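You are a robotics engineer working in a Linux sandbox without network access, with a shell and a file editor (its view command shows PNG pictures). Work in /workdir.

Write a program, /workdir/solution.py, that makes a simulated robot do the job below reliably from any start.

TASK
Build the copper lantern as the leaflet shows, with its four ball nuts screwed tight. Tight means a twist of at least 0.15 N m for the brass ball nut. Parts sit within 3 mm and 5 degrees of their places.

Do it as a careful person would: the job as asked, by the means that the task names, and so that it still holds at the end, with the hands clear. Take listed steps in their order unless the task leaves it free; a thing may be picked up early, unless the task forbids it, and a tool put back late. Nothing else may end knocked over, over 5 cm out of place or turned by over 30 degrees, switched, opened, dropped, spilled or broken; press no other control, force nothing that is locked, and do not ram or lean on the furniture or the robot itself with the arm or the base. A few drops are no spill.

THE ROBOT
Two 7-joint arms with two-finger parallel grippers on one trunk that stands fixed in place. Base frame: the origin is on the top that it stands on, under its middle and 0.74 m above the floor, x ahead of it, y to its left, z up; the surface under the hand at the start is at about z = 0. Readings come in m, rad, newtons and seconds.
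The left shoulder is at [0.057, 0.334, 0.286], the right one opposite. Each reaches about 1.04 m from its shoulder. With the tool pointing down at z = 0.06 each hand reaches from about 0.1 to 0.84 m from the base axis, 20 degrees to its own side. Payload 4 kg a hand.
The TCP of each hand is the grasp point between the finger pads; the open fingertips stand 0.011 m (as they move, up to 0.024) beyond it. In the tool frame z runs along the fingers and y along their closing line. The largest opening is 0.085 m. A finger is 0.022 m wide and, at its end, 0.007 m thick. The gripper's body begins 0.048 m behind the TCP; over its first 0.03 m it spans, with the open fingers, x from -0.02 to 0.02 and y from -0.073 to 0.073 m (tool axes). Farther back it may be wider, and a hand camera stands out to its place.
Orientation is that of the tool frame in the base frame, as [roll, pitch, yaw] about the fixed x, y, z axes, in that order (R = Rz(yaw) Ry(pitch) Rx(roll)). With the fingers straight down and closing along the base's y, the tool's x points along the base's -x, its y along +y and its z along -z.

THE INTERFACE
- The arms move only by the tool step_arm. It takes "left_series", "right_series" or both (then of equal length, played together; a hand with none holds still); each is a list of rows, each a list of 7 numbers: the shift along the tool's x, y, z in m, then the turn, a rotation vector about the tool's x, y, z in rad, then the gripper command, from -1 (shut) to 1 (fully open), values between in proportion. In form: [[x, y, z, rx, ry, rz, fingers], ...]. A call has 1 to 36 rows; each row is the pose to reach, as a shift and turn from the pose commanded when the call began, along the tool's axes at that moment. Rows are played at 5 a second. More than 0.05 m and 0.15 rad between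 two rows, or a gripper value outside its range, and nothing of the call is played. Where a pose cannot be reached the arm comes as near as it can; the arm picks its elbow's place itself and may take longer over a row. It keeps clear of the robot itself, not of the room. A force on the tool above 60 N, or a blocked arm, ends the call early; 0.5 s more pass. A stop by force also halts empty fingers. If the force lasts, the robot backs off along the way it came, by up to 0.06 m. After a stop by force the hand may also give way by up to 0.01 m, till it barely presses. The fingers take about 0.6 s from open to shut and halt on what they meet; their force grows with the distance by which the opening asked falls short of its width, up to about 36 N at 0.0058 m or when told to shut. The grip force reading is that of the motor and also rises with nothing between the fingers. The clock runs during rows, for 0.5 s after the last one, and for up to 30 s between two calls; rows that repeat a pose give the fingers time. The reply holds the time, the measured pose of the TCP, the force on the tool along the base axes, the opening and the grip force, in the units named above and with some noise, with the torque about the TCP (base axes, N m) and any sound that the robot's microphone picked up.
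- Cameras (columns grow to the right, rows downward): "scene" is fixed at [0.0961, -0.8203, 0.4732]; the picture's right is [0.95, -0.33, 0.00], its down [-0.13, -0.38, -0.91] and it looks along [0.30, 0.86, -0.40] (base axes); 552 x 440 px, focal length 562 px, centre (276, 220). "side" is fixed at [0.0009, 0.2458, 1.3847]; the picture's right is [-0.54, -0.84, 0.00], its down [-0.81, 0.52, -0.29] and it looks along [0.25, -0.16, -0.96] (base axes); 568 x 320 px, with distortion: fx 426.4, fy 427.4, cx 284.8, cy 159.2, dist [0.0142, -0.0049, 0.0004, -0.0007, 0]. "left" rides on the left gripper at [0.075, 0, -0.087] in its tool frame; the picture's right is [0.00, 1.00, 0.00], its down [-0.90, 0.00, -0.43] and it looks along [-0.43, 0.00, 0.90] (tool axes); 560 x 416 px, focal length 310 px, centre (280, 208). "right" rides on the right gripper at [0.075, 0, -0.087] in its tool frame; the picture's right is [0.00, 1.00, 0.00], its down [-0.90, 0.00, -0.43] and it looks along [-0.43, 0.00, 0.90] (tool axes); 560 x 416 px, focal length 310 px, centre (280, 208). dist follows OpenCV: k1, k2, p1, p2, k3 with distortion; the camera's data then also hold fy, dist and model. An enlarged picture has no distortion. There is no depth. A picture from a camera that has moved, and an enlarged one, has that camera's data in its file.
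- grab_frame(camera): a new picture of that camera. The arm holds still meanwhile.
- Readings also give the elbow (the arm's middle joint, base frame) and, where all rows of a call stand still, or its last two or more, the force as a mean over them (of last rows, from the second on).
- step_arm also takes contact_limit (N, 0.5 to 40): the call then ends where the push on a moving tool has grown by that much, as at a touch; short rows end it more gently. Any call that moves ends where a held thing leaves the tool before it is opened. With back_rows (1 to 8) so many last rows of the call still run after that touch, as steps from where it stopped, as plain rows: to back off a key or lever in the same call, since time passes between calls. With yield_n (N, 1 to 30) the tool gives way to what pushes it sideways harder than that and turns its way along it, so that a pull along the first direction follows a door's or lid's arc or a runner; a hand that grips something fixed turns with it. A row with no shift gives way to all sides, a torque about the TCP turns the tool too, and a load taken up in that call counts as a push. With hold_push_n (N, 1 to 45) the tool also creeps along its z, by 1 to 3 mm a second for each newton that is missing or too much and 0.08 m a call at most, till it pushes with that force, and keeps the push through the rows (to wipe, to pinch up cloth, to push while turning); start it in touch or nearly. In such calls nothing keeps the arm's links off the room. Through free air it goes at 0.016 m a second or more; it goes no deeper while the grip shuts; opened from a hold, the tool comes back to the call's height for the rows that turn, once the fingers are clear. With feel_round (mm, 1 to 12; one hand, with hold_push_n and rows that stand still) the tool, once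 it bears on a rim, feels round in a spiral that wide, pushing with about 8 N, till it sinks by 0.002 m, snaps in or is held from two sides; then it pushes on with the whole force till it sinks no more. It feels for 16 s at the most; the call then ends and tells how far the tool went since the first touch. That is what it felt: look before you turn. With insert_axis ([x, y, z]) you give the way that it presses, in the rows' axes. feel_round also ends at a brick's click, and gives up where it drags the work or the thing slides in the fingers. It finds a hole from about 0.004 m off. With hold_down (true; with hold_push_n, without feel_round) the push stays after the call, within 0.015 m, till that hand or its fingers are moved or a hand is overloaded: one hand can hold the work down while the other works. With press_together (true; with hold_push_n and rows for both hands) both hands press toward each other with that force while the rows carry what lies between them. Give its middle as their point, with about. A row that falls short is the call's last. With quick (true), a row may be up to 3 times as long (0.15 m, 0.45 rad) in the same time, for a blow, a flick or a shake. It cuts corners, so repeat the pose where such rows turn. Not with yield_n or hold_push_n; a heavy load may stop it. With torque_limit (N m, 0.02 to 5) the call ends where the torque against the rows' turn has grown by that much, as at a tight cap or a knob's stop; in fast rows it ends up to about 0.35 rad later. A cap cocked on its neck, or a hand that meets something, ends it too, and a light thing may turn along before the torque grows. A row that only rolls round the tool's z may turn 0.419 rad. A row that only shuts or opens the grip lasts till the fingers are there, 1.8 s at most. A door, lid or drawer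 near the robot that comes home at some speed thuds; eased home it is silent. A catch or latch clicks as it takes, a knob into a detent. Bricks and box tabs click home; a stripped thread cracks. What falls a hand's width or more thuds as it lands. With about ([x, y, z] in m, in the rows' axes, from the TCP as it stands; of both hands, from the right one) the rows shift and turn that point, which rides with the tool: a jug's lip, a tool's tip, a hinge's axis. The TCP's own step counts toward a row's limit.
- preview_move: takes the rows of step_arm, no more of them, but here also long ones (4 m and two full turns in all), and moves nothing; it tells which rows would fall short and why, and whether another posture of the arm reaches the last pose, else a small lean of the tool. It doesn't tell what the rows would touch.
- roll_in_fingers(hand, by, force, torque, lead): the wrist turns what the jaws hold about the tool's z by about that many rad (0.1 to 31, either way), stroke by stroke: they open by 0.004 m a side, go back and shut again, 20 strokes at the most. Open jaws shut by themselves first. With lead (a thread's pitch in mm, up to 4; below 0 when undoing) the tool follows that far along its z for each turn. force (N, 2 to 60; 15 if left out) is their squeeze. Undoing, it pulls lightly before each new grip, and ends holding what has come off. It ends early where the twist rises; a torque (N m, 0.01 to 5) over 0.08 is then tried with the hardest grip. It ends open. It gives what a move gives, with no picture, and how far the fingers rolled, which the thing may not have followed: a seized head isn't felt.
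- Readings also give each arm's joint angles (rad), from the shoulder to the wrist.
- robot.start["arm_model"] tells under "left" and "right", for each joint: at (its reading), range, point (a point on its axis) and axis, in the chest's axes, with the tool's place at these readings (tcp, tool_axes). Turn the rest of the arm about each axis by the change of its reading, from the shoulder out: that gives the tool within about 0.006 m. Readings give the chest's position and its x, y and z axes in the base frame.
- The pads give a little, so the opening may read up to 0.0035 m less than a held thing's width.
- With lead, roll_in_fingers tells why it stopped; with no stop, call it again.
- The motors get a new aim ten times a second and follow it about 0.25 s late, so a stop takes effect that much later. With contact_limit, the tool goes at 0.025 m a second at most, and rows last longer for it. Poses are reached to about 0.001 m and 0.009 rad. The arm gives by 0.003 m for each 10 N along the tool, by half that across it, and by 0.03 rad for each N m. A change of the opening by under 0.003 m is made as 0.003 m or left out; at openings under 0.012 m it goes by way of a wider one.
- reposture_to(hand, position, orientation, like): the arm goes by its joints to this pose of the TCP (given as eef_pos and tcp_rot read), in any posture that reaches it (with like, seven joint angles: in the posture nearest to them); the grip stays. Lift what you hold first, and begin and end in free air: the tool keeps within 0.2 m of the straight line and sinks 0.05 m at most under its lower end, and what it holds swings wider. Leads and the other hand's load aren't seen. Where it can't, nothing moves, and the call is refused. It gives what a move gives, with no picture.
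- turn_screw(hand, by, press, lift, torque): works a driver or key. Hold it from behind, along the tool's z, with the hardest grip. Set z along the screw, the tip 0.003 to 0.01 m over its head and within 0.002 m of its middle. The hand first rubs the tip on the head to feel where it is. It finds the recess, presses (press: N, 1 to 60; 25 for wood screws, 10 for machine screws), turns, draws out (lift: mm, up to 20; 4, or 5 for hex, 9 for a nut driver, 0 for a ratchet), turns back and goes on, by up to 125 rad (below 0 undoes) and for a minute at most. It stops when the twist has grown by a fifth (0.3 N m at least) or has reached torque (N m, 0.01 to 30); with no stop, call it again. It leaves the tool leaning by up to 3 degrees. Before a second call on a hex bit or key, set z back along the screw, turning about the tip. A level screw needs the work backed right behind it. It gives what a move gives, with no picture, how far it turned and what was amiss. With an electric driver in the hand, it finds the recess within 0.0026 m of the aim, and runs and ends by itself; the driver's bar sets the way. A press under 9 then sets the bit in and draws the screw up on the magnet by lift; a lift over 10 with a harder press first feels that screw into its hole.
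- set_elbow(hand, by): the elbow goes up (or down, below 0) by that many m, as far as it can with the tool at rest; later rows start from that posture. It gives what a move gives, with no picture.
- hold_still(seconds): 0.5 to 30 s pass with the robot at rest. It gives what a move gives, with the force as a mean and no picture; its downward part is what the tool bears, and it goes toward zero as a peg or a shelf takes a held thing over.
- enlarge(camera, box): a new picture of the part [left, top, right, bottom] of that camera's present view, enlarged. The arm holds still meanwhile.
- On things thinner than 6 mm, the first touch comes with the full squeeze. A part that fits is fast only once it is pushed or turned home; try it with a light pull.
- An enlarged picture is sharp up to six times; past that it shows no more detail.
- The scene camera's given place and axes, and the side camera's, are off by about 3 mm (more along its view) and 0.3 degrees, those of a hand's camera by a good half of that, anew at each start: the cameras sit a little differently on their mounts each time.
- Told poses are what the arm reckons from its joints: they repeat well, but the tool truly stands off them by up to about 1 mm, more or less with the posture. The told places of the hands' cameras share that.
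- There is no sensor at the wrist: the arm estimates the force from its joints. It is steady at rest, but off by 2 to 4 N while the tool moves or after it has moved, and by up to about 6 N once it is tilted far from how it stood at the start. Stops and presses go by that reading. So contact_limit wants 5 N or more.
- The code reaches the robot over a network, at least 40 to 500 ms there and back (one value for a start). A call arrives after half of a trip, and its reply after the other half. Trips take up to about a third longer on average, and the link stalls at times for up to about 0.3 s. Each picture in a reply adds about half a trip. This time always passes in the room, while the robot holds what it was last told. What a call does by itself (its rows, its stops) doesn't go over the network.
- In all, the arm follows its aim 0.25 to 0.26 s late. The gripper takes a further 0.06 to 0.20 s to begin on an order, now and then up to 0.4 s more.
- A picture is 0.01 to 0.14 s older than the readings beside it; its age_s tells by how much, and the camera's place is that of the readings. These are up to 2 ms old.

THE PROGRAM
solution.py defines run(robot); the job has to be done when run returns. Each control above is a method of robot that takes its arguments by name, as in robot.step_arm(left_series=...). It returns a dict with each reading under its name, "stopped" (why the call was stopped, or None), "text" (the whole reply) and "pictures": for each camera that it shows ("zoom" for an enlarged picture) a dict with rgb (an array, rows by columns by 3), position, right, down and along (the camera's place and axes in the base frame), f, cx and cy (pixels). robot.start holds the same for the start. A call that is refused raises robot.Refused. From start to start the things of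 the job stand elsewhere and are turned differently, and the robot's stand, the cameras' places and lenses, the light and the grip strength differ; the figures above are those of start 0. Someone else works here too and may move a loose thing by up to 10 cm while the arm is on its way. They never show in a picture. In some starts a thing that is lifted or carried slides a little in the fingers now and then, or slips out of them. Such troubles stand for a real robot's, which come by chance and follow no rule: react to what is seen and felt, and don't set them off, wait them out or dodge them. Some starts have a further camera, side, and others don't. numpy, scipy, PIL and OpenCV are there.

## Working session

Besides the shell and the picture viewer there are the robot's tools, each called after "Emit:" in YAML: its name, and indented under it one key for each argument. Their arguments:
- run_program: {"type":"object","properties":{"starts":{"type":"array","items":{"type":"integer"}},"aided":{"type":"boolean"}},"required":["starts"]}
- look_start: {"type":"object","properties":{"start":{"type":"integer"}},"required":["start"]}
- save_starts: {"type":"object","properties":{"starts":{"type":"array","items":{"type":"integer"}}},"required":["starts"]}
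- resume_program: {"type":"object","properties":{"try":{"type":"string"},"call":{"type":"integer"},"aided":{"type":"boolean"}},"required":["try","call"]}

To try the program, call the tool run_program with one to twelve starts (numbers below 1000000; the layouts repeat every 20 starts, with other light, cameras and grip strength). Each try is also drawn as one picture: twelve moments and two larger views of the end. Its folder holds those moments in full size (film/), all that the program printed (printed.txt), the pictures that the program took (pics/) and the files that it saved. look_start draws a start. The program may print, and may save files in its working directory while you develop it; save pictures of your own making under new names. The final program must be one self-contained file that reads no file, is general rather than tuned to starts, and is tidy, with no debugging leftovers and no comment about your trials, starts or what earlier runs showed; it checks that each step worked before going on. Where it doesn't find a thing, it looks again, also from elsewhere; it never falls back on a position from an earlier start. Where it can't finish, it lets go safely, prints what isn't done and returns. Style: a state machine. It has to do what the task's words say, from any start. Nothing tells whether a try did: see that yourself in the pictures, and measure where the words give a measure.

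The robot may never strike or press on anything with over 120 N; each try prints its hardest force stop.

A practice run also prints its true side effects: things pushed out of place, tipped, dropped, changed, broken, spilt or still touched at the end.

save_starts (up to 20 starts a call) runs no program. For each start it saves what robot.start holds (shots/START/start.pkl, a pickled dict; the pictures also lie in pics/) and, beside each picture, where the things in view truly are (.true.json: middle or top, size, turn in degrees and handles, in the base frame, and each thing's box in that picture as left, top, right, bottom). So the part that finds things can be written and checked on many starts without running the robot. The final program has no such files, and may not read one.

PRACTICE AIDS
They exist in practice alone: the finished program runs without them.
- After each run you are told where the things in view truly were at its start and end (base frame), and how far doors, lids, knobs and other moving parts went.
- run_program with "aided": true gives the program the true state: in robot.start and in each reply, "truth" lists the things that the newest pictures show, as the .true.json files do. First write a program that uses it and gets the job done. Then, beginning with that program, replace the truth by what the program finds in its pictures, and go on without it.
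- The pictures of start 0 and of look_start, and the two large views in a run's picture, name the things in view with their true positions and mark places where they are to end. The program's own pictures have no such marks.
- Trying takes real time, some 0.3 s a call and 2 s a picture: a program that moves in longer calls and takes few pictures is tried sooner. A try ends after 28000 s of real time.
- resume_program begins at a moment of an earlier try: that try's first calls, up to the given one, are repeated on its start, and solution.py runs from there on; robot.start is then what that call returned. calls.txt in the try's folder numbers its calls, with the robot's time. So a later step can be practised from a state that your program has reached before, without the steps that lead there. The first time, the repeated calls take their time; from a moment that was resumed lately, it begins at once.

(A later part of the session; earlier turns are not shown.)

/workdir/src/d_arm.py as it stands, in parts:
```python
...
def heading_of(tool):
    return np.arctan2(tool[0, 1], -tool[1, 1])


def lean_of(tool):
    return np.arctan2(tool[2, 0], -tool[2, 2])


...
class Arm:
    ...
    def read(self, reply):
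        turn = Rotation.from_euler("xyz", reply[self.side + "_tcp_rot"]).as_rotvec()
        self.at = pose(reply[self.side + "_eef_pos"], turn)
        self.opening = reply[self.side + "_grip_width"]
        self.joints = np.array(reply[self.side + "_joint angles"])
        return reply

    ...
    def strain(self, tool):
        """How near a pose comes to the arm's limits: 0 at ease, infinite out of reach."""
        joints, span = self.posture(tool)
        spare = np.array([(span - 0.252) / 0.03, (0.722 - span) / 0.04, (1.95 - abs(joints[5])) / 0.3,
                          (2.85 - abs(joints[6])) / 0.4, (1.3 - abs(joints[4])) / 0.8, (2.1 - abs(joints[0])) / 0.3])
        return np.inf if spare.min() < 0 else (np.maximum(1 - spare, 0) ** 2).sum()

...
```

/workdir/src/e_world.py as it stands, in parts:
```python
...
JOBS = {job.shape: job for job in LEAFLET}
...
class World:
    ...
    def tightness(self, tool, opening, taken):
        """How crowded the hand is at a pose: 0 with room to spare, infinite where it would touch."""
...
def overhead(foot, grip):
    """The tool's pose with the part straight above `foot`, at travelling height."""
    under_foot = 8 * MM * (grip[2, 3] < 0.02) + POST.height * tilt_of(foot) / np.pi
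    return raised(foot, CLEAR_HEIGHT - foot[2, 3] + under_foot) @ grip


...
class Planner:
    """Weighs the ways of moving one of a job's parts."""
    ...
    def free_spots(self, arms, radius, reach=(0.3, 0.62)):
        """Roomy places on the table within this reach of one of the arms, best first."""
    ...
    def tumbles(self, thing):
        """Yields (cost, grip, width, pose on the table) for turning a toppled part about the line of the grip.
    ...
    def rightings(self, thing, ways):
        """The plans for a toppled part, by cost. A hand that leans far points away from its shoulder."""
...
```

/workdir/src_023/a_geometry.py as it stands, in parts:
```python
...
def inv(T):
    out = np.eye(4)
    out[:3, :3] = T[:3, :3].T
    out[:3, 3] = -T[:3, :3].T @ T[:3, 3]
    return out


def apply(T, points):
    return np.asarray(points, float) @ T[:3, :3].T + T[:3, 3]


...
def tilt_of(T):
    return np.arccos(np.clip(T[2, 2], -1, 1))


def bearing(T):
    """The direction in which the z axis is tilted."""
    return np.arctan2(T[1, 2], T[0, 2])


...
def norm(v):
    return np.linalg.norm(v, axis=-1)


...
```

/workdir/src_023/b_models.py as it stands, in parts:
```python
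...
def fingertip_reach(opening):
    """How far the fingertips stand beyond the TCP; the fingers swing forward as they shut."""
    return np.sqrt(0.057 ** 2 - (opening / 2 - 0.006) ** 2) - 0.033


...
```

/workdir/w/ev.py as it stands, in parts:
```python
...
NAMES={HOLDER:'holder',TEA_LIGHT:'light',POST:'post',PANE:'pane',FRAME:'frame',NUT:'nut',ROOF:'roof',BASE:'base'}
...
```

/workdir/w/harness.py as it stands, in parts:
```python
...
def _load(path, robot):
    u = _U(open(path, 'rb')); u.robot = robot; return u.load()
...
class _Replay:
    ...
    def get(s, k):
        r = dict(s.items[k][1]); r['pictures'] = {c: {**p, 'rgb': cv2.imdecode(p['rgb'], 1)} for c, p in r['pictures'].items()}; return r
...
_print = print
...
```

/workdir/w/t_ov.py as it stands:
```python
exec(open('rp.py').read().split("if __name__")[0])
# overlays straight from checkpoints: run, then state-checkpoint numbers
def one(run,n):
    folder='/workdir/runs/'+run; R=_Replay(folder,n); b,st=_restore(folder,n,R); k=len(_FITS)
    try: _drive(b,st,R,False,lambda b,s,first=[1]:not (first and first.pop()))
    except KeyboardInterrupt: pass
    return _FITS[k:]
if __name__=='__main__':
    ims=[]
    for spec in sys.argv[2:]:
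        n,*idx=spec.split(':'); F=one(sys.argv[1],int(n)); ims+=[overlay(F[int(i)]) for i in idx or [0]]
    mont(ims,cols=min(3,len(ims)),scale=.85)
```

Emit:
run_program:
  starts: [96,97,98,99,100,101,102,103,104,105,106,107]
  aided: true

```text
start 96: the program ran to its end; ended at 1375 s after 420 calls; force stops 0; side effects: none; picture: runs/024_start96/film.png
truly, at the start (base frame, m): lantern base middle [0.335, -0.028, 0.073], turned 133.0 degrees; copper candle holder middle [0.535, -0.38, 0.018], turned -153.0 degrees; white tea light middle [0.33, -0.433, 0.01], turned -90.0 degrees; copper post middle [0.337, 0.283, 0.06], turned -88.0 degrees; amber pane middle [0.281, -0.208, 0.061], turned 15.0 degrees; copper post middle [0.339, 0.231, 0.06], turned -88.0 degrees; amber pane middle [0.293, -0.255, 0.061], turned 15.0 degrees; copper post middle [0.34, 0.179, 0.06], turned -88.0 degrees; amber pane middle [0.305, -0.301, 0.061], turned 15.0 degrees; copper post middle [0.342, 0.127, 0.06], turned -88.0 degrees; amber pane middle [0.317, -0.347, 0.061], turned 15.0 degrees; walnut top frame middle [0.468, 0.157, 0.017], turned -87.0 degrees; copper pyramid roof middle [0.495, -0.215, 0.037], turned 48.0 degrees; brass ball nut middle [0.527, 0.261, 0.012], turned 49.0 degrees; brass ball nut middle [0.277, 0.16, 0.022], turned 75.0 degrees; brass ball nut middle [0.507, -0.054, 0.012], turned -113.0 degrees
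truly, at the end (base frame, m): lantern base middle [0.335, -0.028, 0.073], turned 133.0 degrees; copper candle holder middle [0.535, -0.38, 0.018], turned -153.0 degrees; white tea light middle [0.33, -0.433, 0.01], turned -90.0 degrees; copper post middle [0.337, 0.283, 0.06], turned -88.0 degrees; amber pane middle [0.281, -0.208, 0.061], turned 15.0 degrees; copper post middle [0.339, 0.231, 0.06], turned -88.0 degrees; amber pane middle [0.293, -0.255, 0.061], turned 15.0 degrees; copper post middle [0.34, 0.179, 0.06], turned -88.0 degrees; amber pane middle [0.305, -0.301, 0.061], turned 15.0 degrees; copper post middle [0.342, 0.127, 0.06], turned -88.0 degrees; amber pane middle [0.317, -0.347, 0.061], turned 15.0 degrees; walnut top frame middle [0.468, 0.157, 0.017], turned -87.0 degrees; copper pyramid roof middle [0.495, -0.215, 0.037], turned 48.0 degrees; brass ball nut middle [0.527, 0.261, 0.012], turned 49.0 degrees; brass ball nut middle [0.277, 0.16, 0.022], turned 75.0 degrees; brass ball nut middle [0.507, -0.054, 0.012], turned -113.0 degrees
CARRY: FORCED drop
SET_UP: right arm: stopped in row 33 (right hand): the held thing left the tool; the commanded pose is now the measured one
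SET_UP: left arm: stopped in row 8 (left hand): the held thing left the tool; the commanded pose is now the measured one
SET_UP: left arm: stopped in row 17 (left hand): the held thing left the tool; the commanded pose is now the measured one

start 97: the program ran to its end; ended at 654 s after 194 calls; force stops 0; side effects: ln post2 is still touched; picture: runs/024_start97/film.png
truly, at the start (base frame, m): lantern base middle [0.286, -0.023, 0.073], turned -34.0 degrees; copper candle holder middle [0.511, -0.362, 0.018], turned -76.0 degrees; white tea light middle [0.424, -0.379, 0.01], turned -95.0 degrees; copper post middle [0.257, 0.277, 0.06], turned -93.0 degrees; amber pane middle [0.292, -0.214, 0.061], turned 8.0 degrees; copper post middle [0.255, 0.225, 0.06], turned -93.0 degrees; amber pane middle [0.298, -0.262, 0.061], turned 8.0 degrees; copper post middle [0.252, 0.173, 0.06], turned -93.0 degrees; amber pane middle [0.305, -0.309, 0.061], turned 8.0 degrees; copper post middle [0.25, 0.122, 0.06], turned -93.0 degrees; amber pane middle [0.311, -0.357, 0.061], turned 8.0 degrees; walnut top frame middle [0.484, 0.173, 0.017], turned -87.0 degrees; copper pyramid roof middle [0.501, -0.182, 0.037], turned 21.0 degrees; brass ball nut middle [0.373, 0.183, 0.012], turned 140.0 degrees; brass ball nut middle [0.463, 0.308, 0.012], turned 169.0 degrees; brass ball nut middle [0.475, -0.05, 0.012], turned -77.0 degrees
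truly, at the end (base frame, m): lantern base middle [0.286, -0.023, 0.073], turned -34.0 degrees; copper candle holder middle [0.511, -0.362, 0.018], turned -76.0 degrees; white tea light middle [0.424, -0.379, 0.01], turned -95.0 degrees; copper post middle [0.257, 0.277, 0.06], turned -93.0 degrees; amber pane middle [0.292, -0.214, 0.061], turned 8.0 degrees; copper post middle [0.254, 0.225, 0.06], turned -93.0 degrees; amber pane middle [0.298, -0.262, 0.061], turned 8.0 degrees; copper post middle [0.214, -0.037, 0.201], turned -78.0 degrees; amber pane middle [0.305, -0.309, 0.061], turned 8.0 degrees; copper post middle [0.249, 0.122, 0.06], turned -97.0 degrees; amber pane middle [0.311, -0.357, 0.061], turned 8.0 degrees; walnut top frame middle [0.484, 0.173, 0.017], turned -87.0 degrees; copper pyramid roof middle [0.501, -0.182, 0.037], turned 21.0 degrees; brass ball nut middle [0.373, 0.183, 0.012], turned 140.0 degrees; brass ball nut middle [0.463, 0.308, 0.012], turned 169.0 degrees; brass ball nut middle [0.475, -0.05, 0.012], turned -77.0 degrees
CARRY: FORCED drop
CARRY: FORCED drop

start 98: the program ran to its end; ended at 585 s after 203 calls; force stops 0; side effects: ln nut3 is still touched; picture: runs/024_start98/film.png
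truly, at the start (base frame, m): lantern base middle [0.398, -0.018, 0.073], turned 170.0 degrees; copper candle holder middle [0.48, -0.148, 0.018], turned -179.0 degrees; white tea light middle [0.578, -0.368, 0.01], turned -148.0 degrees; copper post middle [0.352, 0.273, 0.06], turned -90.0 degrees; amber pane middle [0.342, -0.247, 0.061], turned 20.0 degrees; copper post middle [0.352, 0.221, 0.06], turned -90.0 degrees; amber pane middle [0.358, -0.292, 0.061], turned 20.0 degrees; copper post middle [0.352, 0.169, 0.06], turned -90.0 degrees; amber pane middle [0.374, -0.337, 0.061], turned 20.0 degrees; copper post middle [0.352, 0.117, 0.06], turned -90.0 degrees; amber pane middle [0.391, -0.382, 0.061], turned 20.0 degrees; walnut top frame middle [0.47, 0.159, 0.017], turned -96.0 degrees; copper pyramid roof middle [0.196, -0.149, 0.037], turned -102.0 degrees; brass ball nut middle [0.1, 0.155, 0.012], turned -26.0 degrees; brass ball nut middle [0.237, 0.339, 0.012], turned 156.0 degrees; brass ball nut middle [0.134, 0.051, 0.012], turned -6.0 degrees
truly, at the end (base frame, m): lantern base middle [0.398, -0.018, 0.073], turned 170.0 degrees; copper candle holder middle [0.48, -0.148, 0.018], turned -179.0 degrees; white tea light middle [0.578, -0.368, 0.01], turned -148.0 degrees; copper post middle [0.352, 0.273, 0.06], turned -90.0 degrees; amber pane middle [0.342, -0.247, 0.061], turned 20.0 degrees; copper post middle [0.352, 0.221, 0.06], turned -90.0 degrees; amber pane middle [0.358, -0.292, 0.061], turned 20.0 degrees; copper post middle [0.352, 0.169, 0.06], turned -90.0 degrees; amber pane middle [0.374, -0.337, 0.061], turned 20.0 degrees; copper post middle [0.352, 0.117, 0.06], turned -90.0 degrees; amber pane middle [0.391, -0.382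, 0.061], turned 20.0 degrees; walnut top frame middle [0.47, 0.159, 0.017], turned -96.0 degrees; copper pyramid roof middle [0.196, -0.149, 0.037], turned -102.0 degrees; brass ball nut middle [0.1, 0.155, 0.012], turned -26.0 degrees; brass ball nut middle [0.237, 0.339, 0.012], turned 156.0 degrees; brass ball nut middle [0.134, 0.051, 0.012], turned -6.0 degrees
CARRY: FORCED drop

start 99: the program ran to its end; ended at 616 s after 200 calls; force stops 0; side effects: ln cup is still touched; picture: runs/024_start99/film.png
truly, at the start (base frame, m): lantern base middle [0.325, 0.094, 0.073], turned -90.0 degrees; copper candle holder middle [0.461, -0.187, 0.018], turned 80.0 degrees; white tea light middle [0.217, -0.276, 0.01], turned 179.0 degrees; copper post middle [0.356, 0.365, 0.06], turned -92.0 degrees; amber pane middle [0.275, -0.056, 0.061], turned -27.0 degrees; copper post middle [0.353, 0.313, 0.06], turned -92.0 degrees; amber pane middle [0.253, -0.098, 0.061], turned -27.0 degrees; copper post middle [0.351, 0.261, 0.06], turned -92.0 degrees; amber pane middle [0.231, -0.141, 0.061], turned -27.0 degrees; copper post middle [0.349, 0.209, 0.06], turned -92.0 degrees; amber pane middle [0.209, -0.183, 0.061], turned -27.0 degrees; walnut top frame middle [0.466, 0.247, 0.017], turned -89.0 degrees; copper pyramid roof middle [0.512, -0.308, 0.037], turned 102.0 degrees; brass ball nut middle [0.15, 0.225, 0.012], turned 72.0 degrees; brass ball nut middle [0.43, 0.438, 0.012], turned -13.0 degrees; brass ball nut middle [0.433, 0.039, 0.012], turned -165.0 degrees
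truly, at the end (base frame, m): lantern base middle [0.325, 0.094, 0.073], turned -90.0 degrees; copper candle holder middle [0.325, 0.094, 0.049], turned 176.0 degrees; white tea light middle [0.217, -0.276, 0.01], turned 179.0 degrees; copper post middle [0.356, 0.365, 0.06], turned -92.0 degrees; amber pane middle [0.275, -0.056, 0.061], turned -27.0 degrees; copper post middle [0.353, 0.313, 0.06], turned -92.0 degrees; amber pane middle [0.253, -0.098, 0.061], turned -27.0 degrees; copper post middle [0.351, 0.261, 0.06], turned -92.0 degrees; amber pane middle [0.231, -0.141, 0.061], turned -27.0 degrees; copper post middle [0.349, 0.209, 0.06], turned -92.0 degrees; amber pane middle [0.209, -0.183, 0.061], turned -27.0 degrees; walnut top frame middle [0.466, 0.247, 0.017], turned -89.0 degrees; copper pyramid roof middle [0.512, -0.308, 0.037], turned 102.0 degrees; brass ball nut middle [0.15, 0.225, 0.012], turned 72.0 degrees; brass ball nut middle [0.43, 0.438, 0.012], turned -13.0 degrees; brass ball nut middle [0.433, 0.039, 0.012], turned -165.0 degrees
GRASP: the candle holder is not where it was
CARRY: FORCED drop

start 100: the program ran to its end; ended at 648 s after 215 calls; force stops 0; side effects: ln nut0 is still touched; picture: runs/024_start100/film.png
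truly, at the start (base frame, m): lantern base middle [0.329, 0.056, 0.073], turned 99.0 degrees; copper candle holder middle [0.145, -0.097, 0.018], turned -161.0 degrees; white tea light middle [0.454, -0.17, 0.01], turned -106.0 degrees; copper post middle [0.315, 0.357, 0.06], turned -74.0 degrees; amber pane middle [0.323, -0.072, 0.061], turned 5.0 degrees; copper post middle [0.329, 0.307, 0.06], turned -74.0 degrees; amber pane middle [0.327, -0.12, 0.061], turned 5.0 degrees; copper post middle [0.344, 0.257, 0.06], turned -74.0 degrees; amber pane middle [0.331, -0.167, 0.061], turned 5.0 degrees; copper post middle [0.359, 0.207, 0.06], turned -74.0 degrees; amber pane middle [0.335, -0.215, 0.061], turned 5.0 degrees; walnut top frame middle [0.483, 0.249, 0.017], turned -92.0 degrees; copper pyramid roof middle [0.362, -0.366, 0.037], turned -163.0 degrees; brass ball nut middle [0.173, 0.088, 0.012], turned 20.0 degrees; brass ball nut middle [0.369, 0.425, 0.012], turned -49.0 degrees; brass ball nut middle [0.152, 0.288, 0.012], turned -127.0 degrees
truly, at the end (base frame, m): lantern base middle [0.329, 0.056, 0.073], turned 99.0 degrees; copper candle holder middle [0.145, -0.097, 0.018], turned -161.0 degrees; white tea light middle [0.454, -0.17, 0.01], turned -106.0 degrees; copper post middle [0.315, 0.357, 0.06], turned -74.0 degrees; amber pane middle [0.323, -0.072, 0.061], turned 5.0 degrees; copper post middle [0.329, 0.307, 0.06], turned -74.0 degrees; amber pane middle [0.327, -0.12, 0.061], turned 5.0 degrees; copper post middle [0.344, 0.257, 0.06], turned -74.0 degrees; amber pane middle [0.331, -0.167, 0.061], turned 5.0 degrees; copper post middle [0.359, 0.207, 0.06], turned -74.0 degrees; amber pane middle [0.335, -0.215, 0.061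], turned 5.0 degrees; walnut top frame middle [0.483, 0.249, 0.017], turned -92.0 degrees; copper pyramid roof middle [0.362, -0.366, 0.037], turned -163.0 degrees; brass ball nut middle [0.373, 0.115, 0.169], turned 167.0 degrees; brass ball nut middle [0.369, 0.425, 0.012], turned -49.0 degrees; brass ball nut middle [0.152, 0.288, 0.012], turned -127.0 degrees
CARRY: FORCED drop

start 101: the program ran to its end; ended at 740 s after 243 calls; force stops 0; side effects: ln post3 is still touched; picture: runs/024_start101/film.png
truly, at the start (base frame, m): lantern base middle [0.155, -0.127, 0.073], turned 122.0 degrees; copper candle holder middle [0.456, -0.067, 0.018], turned -139.0 degrees; white tea light middle [0.386, -0.597, 0.01], turned -180.0 degrees; copper post middle [0.35, 0.145, 0.06], turned -87.0 degrees; amber pane middle [0.271, -0.29, 0.061], turned 17.0 degrees; copper post middle [0.353, 0.093, 0.06], turned -87.0 degrees; amber pane middle [0.284, -0.336, 0.061], turned 17.0 degrees; copper post middle [0.356, 0.041, 0.06], turned -87.0 degrees; amber pane middle [0.298, -0.382, 0.061], turned 17.0 degrees; copper post middle [0.359, -0.011, 0.06], turned -87.0 degrees; amber pane middle [0.312, -0.428, 0.061], turned 17.0 degrees; walnut top frame middle [0.483, 0.074, 0.017], turned -104.0 degrees; copper pyramid roof middle [0.462, -0.422, 0.037], turned 152.0 degrees; brass ball nut middle [0.319, -0.189, 0.012], turned -15.0 degrees; brass ball nut middle [0.14, 0.189, 0.012], turned -176.0 degrees; brass ball nut middle [0.201, 0.216, 0.012], turned 40.0 degrees
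truly, at the end (base frame, m): lantern base middle [0.155, -0.127, 0.073], turned 122.0 degrees; copper candle holder middle [0.456, -0.067, 0.018], turned -139.0 degrees; white tea light middle [0.386, -0.597, 0.01], turned -180.0 degrees; copper post middle [0.35, 0.145, 0.06], turned -87.0 degrees; amber pane middle [0.271, -0.29, 0.061], turned 17.0 degrees; copper post middle [0.353, 0.093, 0.06], turned -87.0 degrees; amber pane middle [0.284, -0.336, 0.061], turned 17.0 degrees; copper post middle [0.356, 0.041, 0.06], turned -87.0 degrees; amber pane middle [0.298, -0.382, 0.061], turned 17.0 degrees; copper post middle [0.226, -0.144, 0.201], turned 38.0 degrees; amber pane middle [0.312, -0.428, 0.061], turned 17.0 degrees; walnut top frame middle [0.483, 0.074, 0.017], turned -104.0 degrees; copper pyramid roof middle [0.462, -0.422, 0.037], turned 152.0 degrees; brass ball nut middle [0.319, -0.189, 0.012], turned -15.0 degrees; brass ball nut middle [0.14, 0.189, 0.012], turned -176.0 degrees; brass ball nut middle [0.201, 0.216, 0.012], turned 40.0 degrees
CARRY: FORCED drop
CARRY: FORCED drop

start 102: the program ran to its end; ended at 865 s after 287 calls; force stops 0; side effects: ln post1 is still touched; picture: runs/024_start102/film.png
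truly, at the start (base frame, m): lantern base middle [0.379, 0.06, 0.073], turned -91.0 degrees; copper candle holder middle [0.485, -0.175, 0.018], turned 124.0 degrees; white tea light middle [0.291, -0.357, 0.01], turned 109.0 degrees; copper post middle [0.373, 0.392, 0.06], turned -92.0 degrees; amber pane middle [0.212, 0.001, 0.061], turned 4.0 degrees; copper post middle [0.372, 0.34, 0.06], turned -92.0 degrees; amber pane middle [0.216, -0.047, 0.061], turned 4.0 degrees; copper post middle [0.37, 0.288, 0.06], turned -92.0 degrees; amber pane middle [0.219, -0.095, 0.061], turned 4.0 degrees; copper post middle [0.369, 0.236, 0.06], turned -92.0 degrees; amber pane middle [0.223, -0.142, 0.061], turned 4.0 degrees; walnut top frame middle [0.476, 0.268, 0.017], turned -89.0 degrees; copper pyramid roof middle [0.486, -0.374, 0.037], turned -120.0 degrees; brass ball nut middle [0.297, 0.304, 0.022], turned 110.0 degrees; brass ball nut middle [0.493, 0.416, 0.012], turned 169.0 degrees; brass ball nut middle [0.17, 0.331, 0.012], turned 25.0 degrees
truly, at the end (base frame, m): lantern base middle [0.379, 0.06, 0.073], turned -91.0 degrees; copper candle holder middle [0.485, -0.175, 0.018], turned 124.0 degrees; white tea light middle [0.291, -0.357, 0.01], turned 109.0 degrees; copper post middle [0.373, 0.392, 0.06], turned -92.0 degrees; amber pane middle [0.212, 0.001, 0.061], turned 4.0 degrees; copper post middle [0.328, 0.112, 0.201], turned -35.0 degrees; amber pane middle [0.216, -0.047, 0.061], turned 4.0 degrees; copper post middle [0.37, 0.288, 0.06], turned -92.0 degrees; amber pane middle [0.219, -0.095, 0.061], turned 4.0 degrees; copper post middle [0.368, 0.236, 0.06], turned -93.0 degrees; amber pane middle [0.223, -0.142, 0.061],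 turned 4.0 degrees; walnut top frame middle [0.476, 0.268, 0.017], turned -89.0 degrees; copper pyramid roof middle [0.486, -0.374, 0.037], turned -120.0 degrees; brass ball nut middle [0.298, 0.304, 0.022], turned 110.0 degrees; brass ball nut middle [0.493, 0.416, 0.012], turned 169.0 degrees; brass ball nut middle [0.17, 0.331, 0.012], turned 25.0 degrees
CARRY: FORCED drop
CARRY: FORCED drop
CARRY: FORCED drop
CHOOSE: no post was found

start 103: the program ran to its end; ended at 664 s after 203 calls; force stops 0; side effects: ln roof is still touched; picture: runs/024_start103/film.png
truly, at the start (base frame, m): lantern base middle [0.262, -0.222, 0.073], turned -91.0 degrees; copper candle holder middle [0.423, -0.663, 0.018], turned -8.0 degrees; white tea light middle [0.539, -0.62, 0.01], turned -50.0 degrees; copper post middle [0.294, 0.055, 0.06], turned -97.0 degrees; amber pane middle [0.248, -0.354, 0.061], turned 7.0 degrees; copper post middle [0.287, 0.003, 0.06], turned -97.0 degrees; amber pane middle [0.253, -0.401, 0.061], turned 7.0 degrees; copper post middle [0.281, -0.049, 0.06], turned -97.0 degrees; amber pane middle [0.259, -0.449, 0.061], turned 7.0 degrees; copper post middle [0.274, -0.1, 0.06], turned -97.0 degrees; amber pane middle [0.264, -0.496, 0.061], turned 7.0 degrees; walnut top frame middle [0.41, -0.003, 0.017], turned -96.0 degrees; copper pyramid roof middle [0.428, -0.519, 0.037], turned 157.0 degrees; brass ball nut middle [0.097, -0.254, 0.012], turned 146.0 degrees; brass ball nut middle [0.202, -0.093, 0.022], turned -89.0 degrees; brass ball nut middle [0.155, -0.248, 0.012], turned -90.0 degrees
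truly, at the end (base frame, m): lantern base middle [0.262, -0.222, 0.073], turned -91.0 degrees; copper candle holder middle [0.423, -0.663, 0.018], turned -8.0 degrees; white tea light middle [0.539, -0.62, 0.01], turned -50.0 degrees; copper post middle [0.294, 0.055, 0.06], turned -97.0 degrees; amber pane middle [0.248, -0.354, 0.061], turned 7.0 degrees; copper post middle [0.287, 0.003, 0.06], turned -97.0 degrees; amber pane middle [0.253, -0.401, 0.061], turned 7.0 degrees; copper post middle [0.281, -0.049, 0.06], turned -97.0 degrees; amber pane middle [0.259, -0.449, 0.061], turned 7.0 degrees; copper post middle [0.274, -0.1, 0.06], turned -97.0 degrees; amber pane middle [0.264, -0.496, 0.061], turned 7.0 degrees; walnut top frame middle [0.41, -0.003, 0.017], turned -96.0 degrees; copper pyramid roof middle [0.263, -0.222, 0.178], turned 179.0 degrees; brass ball nut middle [0.097, -0.254, 0.012], turned 146.0 degrees; brass ball nut middle [0.202, -0.093, 0.022], turned -89.0 degrees; brass ball nut middle [0.155, -0.248, 0.012], turned -90.0 degrees
CARRY: FORCED drop
CARRY: FORCED drop
CARRY: FORCED drop

start 104: the program ran to its end; ended at 1295 s after 393 calls; force stops 0; side effects: ln nut2 on the floor; picture: runs/024_start104/film.png
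truly, at the start (base frame, m): lantern base middle [0.345, 0.063, 0.073], turned -95.0 degrees; copper candle holder middle [0.142, -0.056, 0.018], turned -83.0 degrees; white tea light middle [0.473, 0.078, 0.01], turned -158.0 degrees; copper post middle [0.312, 0.397, 0.06], turned -100.0 degrees; amber pane middle [0.379, -0.082, 0.061], turned 0.0 degrees; copper post middle [0.303, 0.345, 0.06], turned -100.0 degrees; amber pane middle [0.379, -0.13, 0.061], turned 0.0 degrees; copper post middle [0.294, 0.294, 0.06], turned -100.0 degrees; amber pane middle [0.379, -0.178, 0.061], turned 0.0 degrees; copper post middle [0.285, 0.243, 0.06], turned -100.0 degrees; amber pane middle [0.379, -0.226, 0.061], turned 0.0 degrees; walnut top frame middle [0.459, 0.243, 0.017], turned -104.0 degrees; copper pyramid roof middle [0.437, -0.351, 0.037], turned -4.0 degrees; brass ball nut middle [0.195, 0.085, 0.012], turned -13.0 degrees; brass ball nut middle [0.436, 0.379, 0.012], turned -58.0 degrees; brass ball nut middle [0.248, -0.113, 0.012], turned 167.0 degrees
truly, at the end (base frame, m): lantern base middle [0.345, 0.063, 0.073], turned -95.0 degrees; copper candle holder middle [0.142, -0.056, 0.018], turned -83.0 degrees; white tea light middle [0.473, 0.078, 0.01], turned -158.0 degrees; copper post middle [0.312, 0.397, 0.06], turned -100.0 degrees; amber pane middle [0.379, -0.082, 0.061], turned 0.0 degrees; copper post middle [0.303, 0.345, 0.06], turned -100.0 degrees; amber pane middle [0.379, -0.13, 0.061], turned 0.0 degrees; copper post middle [0.294, 0.294, 0.06], turned -100.0 degrees; amber pane middle [0.379, -0.178, 0.061], turned 0.0 degrees; copper post middle [0.285, 0.243, 0.06], turned -100.0 degrees; amber pane middle [0.379, -0.226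, 0.061], turned 0.0 degrees; walnut top frame middle [0.459, 0.243, 0.017], turned -104.0 degrees; copper pyramid roof middle [0.437, -0.351, 0.037], turned -4.0 degrees; brass ball nut middle [0.195, 0.085, 0.012], turned -13.0 degrees; brass ball nut middle [0.436, 0.379, 0.012], turned -58.0 degrees; brass ball nut middle [-0.203, -1.368, -0.728], turned -152.0 degrees
CARRY: FORCED drop
CARRY: FORCED drop
CHOOSE: no ball nut was found
CHOOSE: no ball nut was found
CHOOSE: no ball nut was found
CHOOSE: no ball nut was found
CHOOSE: no ball nut was found

start 105: the simulator could not run this start; take another

start 106: the program ran to its end; ended at 969 s after 289 calls; force stops 0; side effects: none; picture: runs/024_start106/film.png
truly, at the start (base frame, m): lantern base middle [0.28, -0.084, 0.073], turned -89.0 degrees; copper candle holder middle [0.154, -0.244, 0.018], turned -122.0 degrees; white tea light middle [0.293, -0.529, 0.01], turned -88.0 degrees; copper post middle [0.21, 0.208, 0.06], turned -83.0 degrees; amber pane middle [0.289, -0.208, 0.061], turned 1.0 degrees; copper post middle [0.216, 0.156, 0.06], turned -83.0 degrees; amber pane middle [0.29, -0.256, 0.061], turned 1.0 degrees; copper post middle [0.223, 0.105, 0.06], turned -83.0 degrees; amber pane middle [0.29, -0.304, 0.061], turned 1.0 degrees; copper post middle [0.229, 0.053, 0.06], turned -83.0 degrees; amber pane middle [0.291, -0.351, 0.061], turned 1.0 degrees; walnut top frame middle [0.402, 0.126, 0.017], turned -92.0 degrees; copper pyramid roof middle [0.43, -0.208, 0.037], turned -116.0 degrees; brass ball nut middle [0.422, -0.055, 0.012], turned 145.0 degrees; brass ball nut middle [0.288, 0.276, 0.012], turned -98.0 degrees; brass ball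 nut middle [0.124, -0.125, 0.012], turned 114.0 degrees
truly, at the end (base frame, m): lantern base middle [0.28, -0.084, 0.073], turned -89.0 degrees; copper candle holder middle [0.154, -0.244, 0.018], turned -122.0 degrees; white tea light middle [0.293, -0.529, 0.01], turned -88.0 degrees; copper post middle [0.21, 0.208, 0.06], turned -83.0 degrees; amber pane middle [0.289, -0.208, 0.061], turned 1.0 degrees; copper post middle [0.225, 0.13, 0.017], turned -132.0 degrees; amber pane middle [0.29, -0.256, 0.061], turned 1.0 degrees; copper post middle [0.223, 0.105, 0.06], turned -83.0 degrees; amber pane middle [0.29, -0.304, 0.061], turned 1.0 degrees; copper post middle [0.229, 0.053, 0.06], turned -83.0 degrees; amber pane middle [0.291, -0.351, 0.061], turned 1.0 degrees; walnut top frame middle [0.402, 0.126, 0.017], turned -92.0 degrees; copper pyramid roof middle [0.43, -0.208, 0.037], turned -116.0 degrees; brass ball nut middle [0.422, -0.055, 0.012], turned 145.0 degrees; brass ball nut middle [0.288, 0.276, 0.012], turned -98.0 degrees; brass ball nut middle [0.124, -0.125, 0.012], turned 114.0 degrees
CARRY: FORCED drop
CHOOSE: neither arm can move the post
CHOOSE: neither arm can move the post
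CHOOSE: neither arm can move the post
APPROACH: the post is not where it was
CHOOSE: neither arm can move the post
CHOOSE: neither arm can move the post

start 107: the program ran to its end; ended at 1074 s after 391 calls; force stops 0; side effects: none; picture: runs/024_start107/film.png
truly, at the start (base frame, m): lantern base middle [0.234, 0.025, 0.073], turned 153.0 degrees; copper candle holder middle [0.456, -0.021, 0.018], turned -113.0 degrees; white tea light middle [0.218, -0.126, 0.01], turned -138.0 degrees; copper post middle [0.316, 0.316, 0.06], turned -93.0 degrees; amber pane middle [0.351, -0.129, 0.061], turned -11.0 degrees; copper post middle [0.313, 0.264, 0.06], turned -93.0 degrees; amber pane middle [0.342, -0.176, 0.061], turned -11.0 degrees; copper post middle [0.31, 0.212, 0.06], turned -93.0 degrees; amber pane middle [0.333, -0.223, 0.061], turned -11.0 degrees; copper post middle [0.307, 0.16, 0.06], turned -93.0 degrees; amber pane middle [0.324, -0.27, 0.061], turned -11.0 degrees; walnut top frame middle [0.435, 0.178, 0.017], turned -79.0 degrees; copper pyramid roof middle [0.525, -0.342, 0.037], turned 64.0 degrees; brass ball nut middle [0.427, 0.304, 0.012], turned -79.0 degrees; brass ball nut middle [0.076, 0.069, 0.012], turned -118.0 degrees; brass ball nut middle [0.241, 0.169, 0.022], turned 63.0 degrees
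truly, at the end (base frame, m): lantern base middle [0.234, 0.025, 0.073], turned 153.0 degrees; copper candle holder middle [0.456, -0.021, 0.018], turned -113.0 degrees; white tea light middle [0.218, -0.126, 0.01], turned -138.0 degrees; copper post middle [0.316, 0.316, 0.06], turned -93.0 degrees; amber pane middle [0.351, -0.129, 0.061], turned -11.0 degrees; copper post middle [0.313, 0.264, 0.06], turned -93.0 degrees; amber pane middle [0.342, -0.176, 0.061], turned -11.0 degrees; copper post middle [0.475, 0.379, 0.007], turned -84.0 degrees; amber pane middle [0.333, -0.223, 0.061], turned -11.0 degrees; copper post middle [0.307, 0.16, 0.06], turned -93.0 degrees; amber pane middle [0.324, -0.27, 0.061], turned -11.0 degrees; walnut top frame middle [0.435, 0.178, 0.017], turned -79.0 degrees; copper pyramid roof middle [0.525, -0.342, 0.037], turned 64.0 degrees; brass ball nut middle [0.427, 0.304, 0.012], turned -79.0 degrees; brass ball nut middle [0.076, 0.069, 0.012], turned -118.0 degrees; brass ball nut middle [0.241, 0.17, 0.022], turned 63.0 degrees
CARRY: FORCED drop
CARRY: FORCED drop
CARRY: FORCED drop
```

```bash
cd /workdir/w; for r in 96 97 98 99 100 101 102 103 104 106 107; do echo == $r; grep -E 'TEST|examined|take |>>|END|TOO|REFUSED' ../runs/024_start$r/log.txt | cut -c1-130 | awk '!s[$0]++' | head -26; done
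```

```text
== 96
TEST ball nut /workdir/runs/024_start96
>> CARRY: FORCED drop
  examined ball nut [208.03  78.13  -0.31] share 0.86/541 [207.62  79.16  10.66] 147.0
  take right cost 6.1 w 25 leans -22 20 tilts 147 105 [ 431.16 -418.02   15.87]
  examined ball nut [ 437.97 -418.43   -0.16] share 0.75/575 [ 439.57 -417.83   12.32] 90.0
  take right cost 4.0 w 25 leans -38 37 tilts 90 15 [479.34  22.42   1.87]
>> SET_UP: right arm: stopped in row 33 (right hand): the held thing left the tool; the commanded pose is now the measured one
  examined ball nut [470.79  22.21   0.06] share 0.83/559 [470.77  22.48  11.04] 135.0
  take right cost 5.9 w 25 leans -15 14 tilts 135 105 [ 432.09 -124.42   16.05]
  examined ball nut [ 453.03 -111.87    0.11] share 0.92/548 [ 452.76 -111.49    9.84] 148.0
  take left cost 6.3 w 25 leans -15 27 tilts 148 105 [470.94 339.87  16.08]
  examined ball nut [476.91 339.6    0.09] share 0.73/578 [478.38 339.58  12.33] 90.0
  take left cost 3.5 w 25 leans -30 45 tilts 90 15 [497.95  21.45   1.87]
>> SET_UP: left arm: stopped in row 8 (left hand): the held thing left the tool; the commanded pose is now the measured one
  examined ball nut [510.67 328.12  -0.32] share 0.85/559 [509.17 327.99  10.86] 135.0
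  take left cost 7.1 w 25 leans 22 -7 tilts 135 105 [354.56 407.25  16.08]
>> SET_UP: left arm: stopped in row 17 (left hand): the held thing left the tool; the commanded pose is now the measured one
  examined ball nut [376.8  440.21  -0.22] share 0.74/603 [376.94 440.08  12.36] 91.0
  take left cost 10.6 w 25 leans -0 -0 tilts 91 91 [430.64 300.83  12.84]
  examined ball nut [441.58 298.22  -0.24] share 0.75/577 [442.82 299.    11.76] 90.0
TOO LONG
== 97
TEST post /workdir/runs/024_start97
>> CARRY: FORCED drop
  examined post [303.79  99.83   0.14] share 0.86/524 [305.4  103.74  12.38] 84.0
  take right cost 2.7 w 15 leans -38 59 tilts 84 180 [500.  40. 100.]
END fell True held tilt 0.3
== 98
TEST ball nut /workdir/runs/024_start98
>> CARRY: FORCED drop
  examined ball nut [267.52 -19.61   0.16] share 0.91/548 [267.58 -19.53  10.04] 135.0
  take left cost 6.3 w 25 leans 0 30 tilts 135 105 [510.96 300.66  16.08]
  examined ball nut [518.99 298.43   0.3 ] share 0.74/576 [518.6  299.53  11.58] 90.0
  take left cost 3.4 w 25 leans -22 52 tilts 90 15 [ 498.5  -257.99    1.87]
  examined ball nut [ 497.37 -255.05    0.45] share 0.95/610 [ 496.72 -255.9    11.56] 0.0
END fell True held tilt 0.1
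== 99
TEST candle holder /workdir/runs/024_start99
>> GRASP: the candle holder is not where it was
>> CARRY: FORCED drop
  examined candle holder [417.17 -26.24  -0.11] share 0.80/798 [417.05 -26.41  21.38] 78.0
  take right cost 1.2 w 47 leans -30 33 tilts 78 15 [ 472.76 -104.      4.77]
  examined candle holder [ 474.7  -102.07    0.04] share 0.75/522 [ 474.69 -102.33   17.98] 0.0
END fell True held tilt 0.1
== 100
TEST ball nut /workdir/runs/024_start100
>> CARRY: FORCED drop
  examined ball nut [118.59  92.63  -0.38] share 0.77/544 [121.46  92.56  10.03] 148.0
  take right cost 6.2 w 25 leans -15 28 tilts 148 105 [ 471.08 -261.56   16.05]
  examined ball nut [ 476.44 -261.17    0.1 ] share 0.75/578 [ 477.79 -261.19   12.07] 90.0
  take right cost 3.4 w 25 leans -22 52 tilts 90 15 [538.46  38.02   1.87]
  examined ball nut [538.25  35.89  -0.2 ] share 0.89/609 [537.67  37.3   11.97] 0.0
END fell True held tilt 0.0
== 101
TEST post /workdir/runs/024_start101
>> CARRY: FORCED drop
  examined post [297.27 -57.37   0.15] share 0.86/542 [297.25 -57.76   7.07] 90.0
  take left cost 14.8 w 15 leans 20 20 tilts 90 90 [370.22 304.66   7.51]
  examined post [479.76  89.56  12.17] share 0.43/322 [504.3  100.1   20.17] 92.0
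  examined post [419.64 295.77   0.06] share 0.83/597 [421.42 298.69   7.64] 90.0
  take left cost 3.1 w 15 leans -30 60 tilts 90 0 [ 440. -220.    0.]
END fell True held tilt 0.3
== 102
TEST post /workdir/runs/024_start102
>> CARRY: FORCED drop
  examined post [371.3  314.64   9.68] share 0.81/612 [371.2  314.8   59.48] 0.0
  examined post [376.23 307.49  10.17] share 0.89/584 [376.47 308.04  59.86] 0.0
  examined post [399.95 257.94  -0.08] share 0.24/636 [405.8  245.94  42.47] 10.0
  examined post [435.11  57.81  25.34] share 0.42/255 [379.38 119.06  31.12] 90.0
  examined post [333.54 217.46   9.65] share 0.18/702 [346.24 224.2   63.43] 12.0
>> CHOOSE: no post was found
  examined post [418.89 253.83   0.05] share 0.83/508 [417.02 230.3   29.11] 90.0
  take left cost 5.8 w 15 leans -30 60 tilts 90 180 [ 520. -260.  100.]
END fell True held tilt 0.1
== 103
TEST roof /workdir/runs/024_start103
>> CARRY: FORCED drop
  examined roof [ 376.85 -381.43    0.15] share 0.97/1028 [ 376.77 -381.24   36.79] 0.0
  examined roof [ 357.24 -348.7     0.11] share 0.98/1024 [ 357.11 -348.5    37.24] 0.0
  examined roof [ 349.4  -345.4     0.24] share 0.96/1023 [ 350.09 -345.64   36.75] 0.0
END fell False held tilt 0.2
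== 104
TEST ball nut /workdir/runs/024_start104
>> CARRY: FORCED drop
  examined ball nut [277.97 -36.03   0.21] share 0.90/607 [277.96 -36.39  13.09] 1.0
  examined ball nut [ -76.71 -328.56    0.14] share 0.00/0 [ -70.71 -334.57    7.79] 0.0
  examined ball nut [ 334.22 -241.1    19.43] share 0.29/445 [ 336.54 -241.17   24.79] 178.0
  examined ball nut [454.53 249.5   11.88] share 0.25/604 [461.62 255.65  33.1 ] 77.0
  examined ball nut [ 343.98 -159.84   19.25] share 0.24/349 [ 350.19 -161.09   23.37] 131.0
>> CHOOSE: no ball nut was found
  examined ball nut [ 334.94 -196.65   19.37] share 0.25/527 [ 327.08 -191.73   42.31] 90.0
  examined ball nut [ 643.98 -132.59    0.09] share 0.25/593 [ 640.6  -121.03  -10.15] 103.0
  examined ball nut [ 294.24 -445.66   -0.09] share 0.37/595 [ 292.21 -452.76    5.76] 92.0
  examined ball nut [ 326.08 -230.43   19.28] share 0.42/176 [ 327.91 -235.37    8.1 ] 94.0
  examined ball nut [ 337.41 -136.45   19.35] share 0.36/439 [ 345.07 -130.69   38.5 ] 89.0
  examined ball nut [-68.34 372.3    0.02] share 0.26/351 [-64.12 367.65   5.1 ] 130.0
  examined ball nut [306.86 386.92  10.12] share 0.36/343 [313.18 389.6   27.95] 90.0
  examined ball nut [ 327.09 -216.07   19.41] share 0.23/537 [ 325.57 -213.78   42.85] 93.0
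  examined ball nut [ 682.99 -133.53   -0.02] share 0.24/498 [ 685.32 -129.91    3.6 ] 91.0
  examined ball nut [ 294.   -558.25   -0.24] share 0.39/624 [ 285.67 -549.29    4.23] 92.0
  examined ball nut [ 662.07 -131.93    0.02] share 0.26/593 [ 657.95 -122.78    0.87] 103.0
  examined ball nut [ 342.15 -217.91   19.24] share 0.47/353 [ 356.38 -223.6    30.75] 93.0
  examined ball nut [401.72 -55.03  19.32] share 0.35/542 [395.04 -57.37  50.89] 88.0
  examined ball nut [297.09 346.05  10.38] share 0.32/357 [303.29 340.02  25.92] 90.0
  examined ball nut [377.75 -64.37  19.31] share 0.23/472 [380.14 -61.7   31.93] 94.0
  examined ball nut [354.97 -64.16  19.27] share 0.23/330 [355.66 -66.63  22.19] 173.0
TOO LONG
== 106
TEST post /workdir/runs/024_start106
>> CARRY: FORCED drop
  examined post [178.38 223.64   9.47] share 0.19/524 [184.08 218.35  51.51] 13.0
  examined post [181.7  197.99   9.64] share 0.25/528 [163.42 179.51  18.54] 96.0
  examined post [ 242.2  -229.81   18.89] share 0.21/561 [ 249.3  -219.34   67.07] 1.0
  examined post [231.49 116.8    0.06] share 0.80/536 [225.42 129.75  16.45] 90.0
>> CHOOSE: neither arm can move the post
  examined post [402.77 138.9   11.99] share 0.22/530 [401.84 150.82  48.41] 4.0
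  examined post [230.99 104.27   0.03] share 0.82/511 [225.27 129.59  16.16] 90.0
  examined post [225.53 129.78   9.68] share 0.87/518 [225.11 129.89  16.08] 90.0
>> APPROACH: the post is not where it was
  examined post [230.9  100.25  -0.03] share 0.84/508 [225.04 129.7   16.03] 90.0
  examined post [401.74 111.38  11.9 ] share 0.31/315 [370.92 142.4   19.08] 94.0
  examined post [233.16 119.79  -0.1 ] share 0.80/511 [225.16 129.72  15.67] 90.0
TOO LONG
== 107
TEST post /workdir/runs/024_start107
>> CARRY: FORCED drop
  examined post [275.05 165.21  10.37] share 0.84/544 [275.09 165.21  16.85] 90.0
  take left cost 15.1 w 15 leans 0 0 tilts 90 90 [431.   410.04   8.08]
  examined post [481.27 417.13  -0.12] share 0.91/598 [480.63 419.99   6.17] 90.0
  take left cost 11.7 w 15 leans 0 0 tilts 90 90 [287.56 420.36   7.99]
  examined post [334.7  435.28   0.03] share 0.91/598 [333.61 438.7    6.17] 90.0
  take left cost 11.6 w 15 leans -0 -0 tilts 90 90 [424.33 373.95   7.74]
  examined post [474.42 379.6   -0.02] share 0.88/598 [474.22 379.46   6.89] 90.0
  take left cost 11.4 w 15 leans 0 0 tilts 90 90 [287.56 420.36   7.66]
  examined post [334.77 433.65   0.25] share 0.85/598 [333.79 437.6    7.2 ] 90.0
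  take left cost 11.3 w 15 leans 0 0 tilts 90 90 [424.33 373.95   7.99]
TOO LONG
```

```bash
cd /workdir/w; cat > t_g.py <<'E'
exec(open('ev.py').read())
for run in sys.argv[1:]:
  d='/workdir/runs/'+run; R=_Replay(d,0); _ROBOT[0]=R
  for f in sorted(glob.glob(d+'/ck/*_SET_UP.pkl')):
    n=int(os.path.basename(f)[:4]); b,_=_load(f,R); p=b.plan; a=p.arm; sh=p.thing.shape
    ts=None
    for k in range(n,0,-1):
        ts=[t for t in R.items[k][1].get('truth') or [] if t['name'].endswith(NAMES[sh]) and norm(np.array(t['centre'])-apply(p.thing.T,sh.middle))<.01]
        if ts: break
    err=np.array(ts[0]['centre'])-apply(p.thing.T,sh.middle); w=apply(p.thing.T,p.job.waist); tip=fingertip_reach(p.job.width)
    plan=apply(inv(p.grip),p.job.waist)-(0,0,tip); real=apply(inv(a.at),w+err)-(0,0,tip); r=R.items[n][1]
    nxt=[(k,R.items[k][0][:4],round(R.items[k][1].get(a.side+'_grip_width',0)*1e3,1)) for k in range(n+1,n+7)]
    _print(run[-3:],n,sh.name,'t%.0f l%.0f'%tuple(np.degrees([tilt_of(p.thing.T),lean_of(a.at)])),'plan',np.round(plan*1e3,1),'real',np.round(real*1e3,1),'o%.1f f%.0f'%(a.opening*1e3,r[a.side+'_grasp_force']),[x[2] for x in nxt])
E
python3 t_g.py 024_start96 024_start98 024_start100 023_start86 023_start92; grep -B3 'left the tool' ../runs/024_start96/log.txt | cut -c1-150 | grep -v locate | head -20
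```

```text
  #147 set_elbow: right hand out of reach, approached as far as the arm can: row 1
#151 t=434 SET_UP
  #154 set_elbow: right hand out of reach, approached as far as the arm can: row 1
  #156 step_arm: stopped in row 33 (right hand): the held thing left the tool; the commanded pose is now the measured one
>> SET_UP: right arm: stopped in row 33 (right hand): the held thing left the tool; the commanded pose is now the measured one
--
  take left cost 3.5 w 25 leans -30 45 tilts 90 15 [497.95  21.45   1.87]
  #288 set_elbow: left hand out of reach, approached as far as the arm can: row 1
#292 t=984 SET_UP
  #293 step_arm: stopped in row 8 (left hand): the held thing left the tool; the commanded pose is now the measured one
>> SET_UP: left arm: stopped in row 8 (left hand): the held thing left the tool; the commanded pose is now the measured one
--
  take left cost 7.1 w 25 leans 22 -7 tilts 135 105 [354.56 407.25  16.08]
  #328 set_elbow: left hand out of reach, approached as far as the arm can: row 1
#332 t=1116 SET_UP
  #334 step_arm: heard: thud | stopped in row 17 (left hand): the held thing left the tool; the commanded pose is now the measured one
>> SET_UP: left arm: stopped in row 17 (left hand): the held thing left the tool; the commanded pose is now the measured oneTraceback (most recent call last):
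  File "/workdir/w/t_g.py", line 10, in <module>
    err=np.array(ts[0]['centre'])-apply(p.thing.T,sh.middle); w=apply(p.thing.T,p.job.waist); tip=fingertip_reach(p.job.width)
                 ~~^^^
IndexError: list index out of range
```

```bash
cd /workdir/w; cat > t_why.py <<'E'
exec(open('ev.py').read())
d='/workdir/runs/'+sys.argv[1]; R=_Replay(d,0); _ROBOT[0]=R
for f in sorted(glob.glob(d+'/ck/*_CHOOSE.pkl'))[int(sys.argv[2]):int(sys.argv[3])]:
    b,_=_load(f,R); W=b.world; W.room=W.room.astype(float); th=W.things[-1]
    if not th.toppled: continue
    pl=Planner(W,b.arms,JOBS[th.shape]); _print(f[-15:],np.round(apply(th.T,th.shape.middle)*1e3),'b%.0f'%np.degrees(bearing(th.T)))
    for c,g,w,turned in pl.tumbles(th):
        if c>10: continue
        T=th.T@g; _print('  c%.1f h%.0f l%.0f>%.0f'%(c,*np.degrees([heading_of(T),lean_of(T),lean_of(turned@g)])),'strain',['%.1f/%.1f'%(a.strain(T),a.strain(overhead(th.T,g))) for a in b.arms],'tight %.1f'%W.tightness(T,w+.008,th))
    for a in b.arms: _print('  spots',[tuple(np.round(s[:2,3]*100).astype(int).tolist()) for s in pl.free_spots([a],.05,(.54,.76))])
    ps=pl.rightings(th,[w for w in pl.tumbles(th) if w[0]<10]); _print('  ',['%.1f'%p.cost for p in ps[:5]])
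E
python3 t_why.py 024_start107 4 7
```

```text
0209_CHOOSE.pkl [481. 420.   6.] b11
  spots [(16, -22), (20, -38), (26, -38), (18, -28), (46, -22), (14, -42)]
  spots [(14, 22)]
   []
0254_CHOOSE.pkl [334. 439.   6.] b21
  spots [(16, -22), (20, -38), (26, -38), (18, -28), (46, -22), (14, -42)]
  spots [(14, 22)]
   []
0301_CHOOSE.pkl [474. 379.   7.] b6
  c3.7 h6 l-37>53 strain ['0.0/inf', 'inf/inf'] tight 0.0
  c3.6 h6 l-30>60 strain ['0.0/0.3', 'inf/inf'] tight 0.0
  c3.7 h-174 l-38>52 strain ['inf/inf', 'inf/inf'] tight inf
  c3.6 h-174 l-30>60 strain ['inf/inf', 'inf/inf'] tight 0.1
  spots [(16, -22), (20, -38), (26, -38), (18, -28), (46, -22), (14, -42)]
  spots [(14, 22)]
   ['5.4', '5.5', '5.7']
```

```bash
cd /workdir/w; grep -A5 '^#301 ' ../runs/024_start107/log.txt | cut -c1-260; sed -i 's/    err=np.array(ts\[0\]/    if not ts: ts=[dict(centre=apply(p.thing.T,sh.middle))]\n    err=np.array(ts[0]/' t_g.py; python3 t_g.py 024_start96 024_start98 024_start100 023_start86 023_start92
```

```text
#301 t=840 CHOOSE
  #302 preview_move: left hand would fall short: row 17, 18, 19, 20, 21, 22, 23 (row 17: the arm would meet the robot's body; short by 0.04 m and 1.99 rad; another posture of the arm reaches the last pose)
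  #303 preview_move: left hand would fall short: row 16, 17, 18, 19, 20, 21, 22, 23 (row 16: joint 6, 7 at its end (1 is at the shoulder); short by 0.027 m and 1.292 rad; another posture of the arm reaches the last pose)
  #304 preview_move: left hand would fall short: row 16, 17, 18, 19, 20, 21, 22, 23 (row 16: joint 6, 7 at its end (1 is at the shoulder); short by 0.034 m and 1.431 rad; another posture of the arm reaches the last pose)
#305 t=840 TAKE_UP
  take left cost 11.4 w 15 leans 0 0 tilts 90 90 [287.56 420.36   7.66]
t96 99 ball nut t147 l-23 plan [ 2.   0.  -6.9] real [ 2.2 -0.7 -6.9] o25.7 f38 [25.7, 25.7, 25.7, 25.7, 25.7, 25.7]
t96 151 ball nut t90 l-38 plan [-1.  0. -3.] real [-1.1  0.2 -3.1] o25.1 f38 [25.1, 25.1, 25.1, 25.1, 0.0, 30.1]
t96 197 ball nut t135 l-15 plan [ 2.  -0.  -7.9] real [ 2.1  0.4 -8. ] o26.0 f38 [25.1, 25.1, 25.1, 25.1, 25.1, 25.1]
t96 244 ball nut t148 l-15 plan [ 0.   0.  -6.6] real [ 0.2 -0.5 -6.8] o25.1 f38 [25.1, 25.1, 25.1, 25.1, 25.1, 25.1]
t96 292 ball nut t90 l-30 plan [-3.   0.  -3.3] real [-3.8  0.4 -3. ] o25.1 f38 [0.0, 30.1, 34.1, 34.1, 85.3, 85.3]
t96 332 ball nut t135 l23 plan [-3.  -0.  -7.5] real [-2.8  0.  -7. ] o25.7 f38 [25.7, 0.0, 30.1, 34.1, 85.3, 85.3]
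t96 380 ball nut t91 l0 plan [ 0.  -0.  -9.9] real [-0.  -0.2 -9.7] o25.1 f38 [25.1, 25.1, 25.1, 25.1, 25.1, 25.1]
t98 96 ball nut t135 l0 plan [-3.   0.  -8.2] real [-3.   0.9 -8.6] o24.8 f26 [24.8, 24.8, 24.8, 24.8, 24.8, 24.8]
t98 142 ball nut t90 l-22 plan [-4.  -0.  -3.6] real [-4.   0.1 -3.9] o25.2 f26 [25.2, 25.2, 25.2, 25.2, 25.2, 25.2]
100 105 ball nut t148 l-15 plan [ 0.  -0.  -6.7] real [-1.1 -0.  -7. ] o26.0 f23 [26.0, 26.0, 26.0, 26.0, 26.0, 26.0]
100 150 ball nut t90 l-23 plan [-4.  -0.  -4.2] real [-4.2  0.7 -5. ] o26.0 f23 [26.0, 26.0, 26.0, 26.0, 26.0, 26.0]
t86 191 ball nut t135 l-0 plan [ 5.6  0.  -9.6] real [  5.2  -0.1 -11.1] o25.2 f31 [25.2, 25.2, 25.2, 25.2, 25.2, 25.2]
t86 241 ball nut t134 l-7 plan [-2.  -0.  -8.4] real [-2.5  0.3 -8.3] o25.2 f30 [25.2, 25.2, 25.2, 25.2, 25.2, 25.2]
t86 287 ball nut t90 l-15 plan [-5.   0.  -6.3] real [-6.2  0.5 -5.6] o25.2 f31 [25.2, 25.2, 25.2, 25.2, 25.2, 25.2]
t92 102 ball nut t135 l-20 plan [-6.2  0.  -4.1] real [-5.3 -0.1 -3.5] o24.8 f27 [24.8, 24.8, 24.8, 24.8, 24.8, 24.8]
t92 152 ball nut t134 l-0 plan [-3.   0.  -8.3] real [-2.1  0.1 -7.8] o25.2 f27 [25.2, 25.2, 25.2, 25.2, 25.2, 25.2]
```

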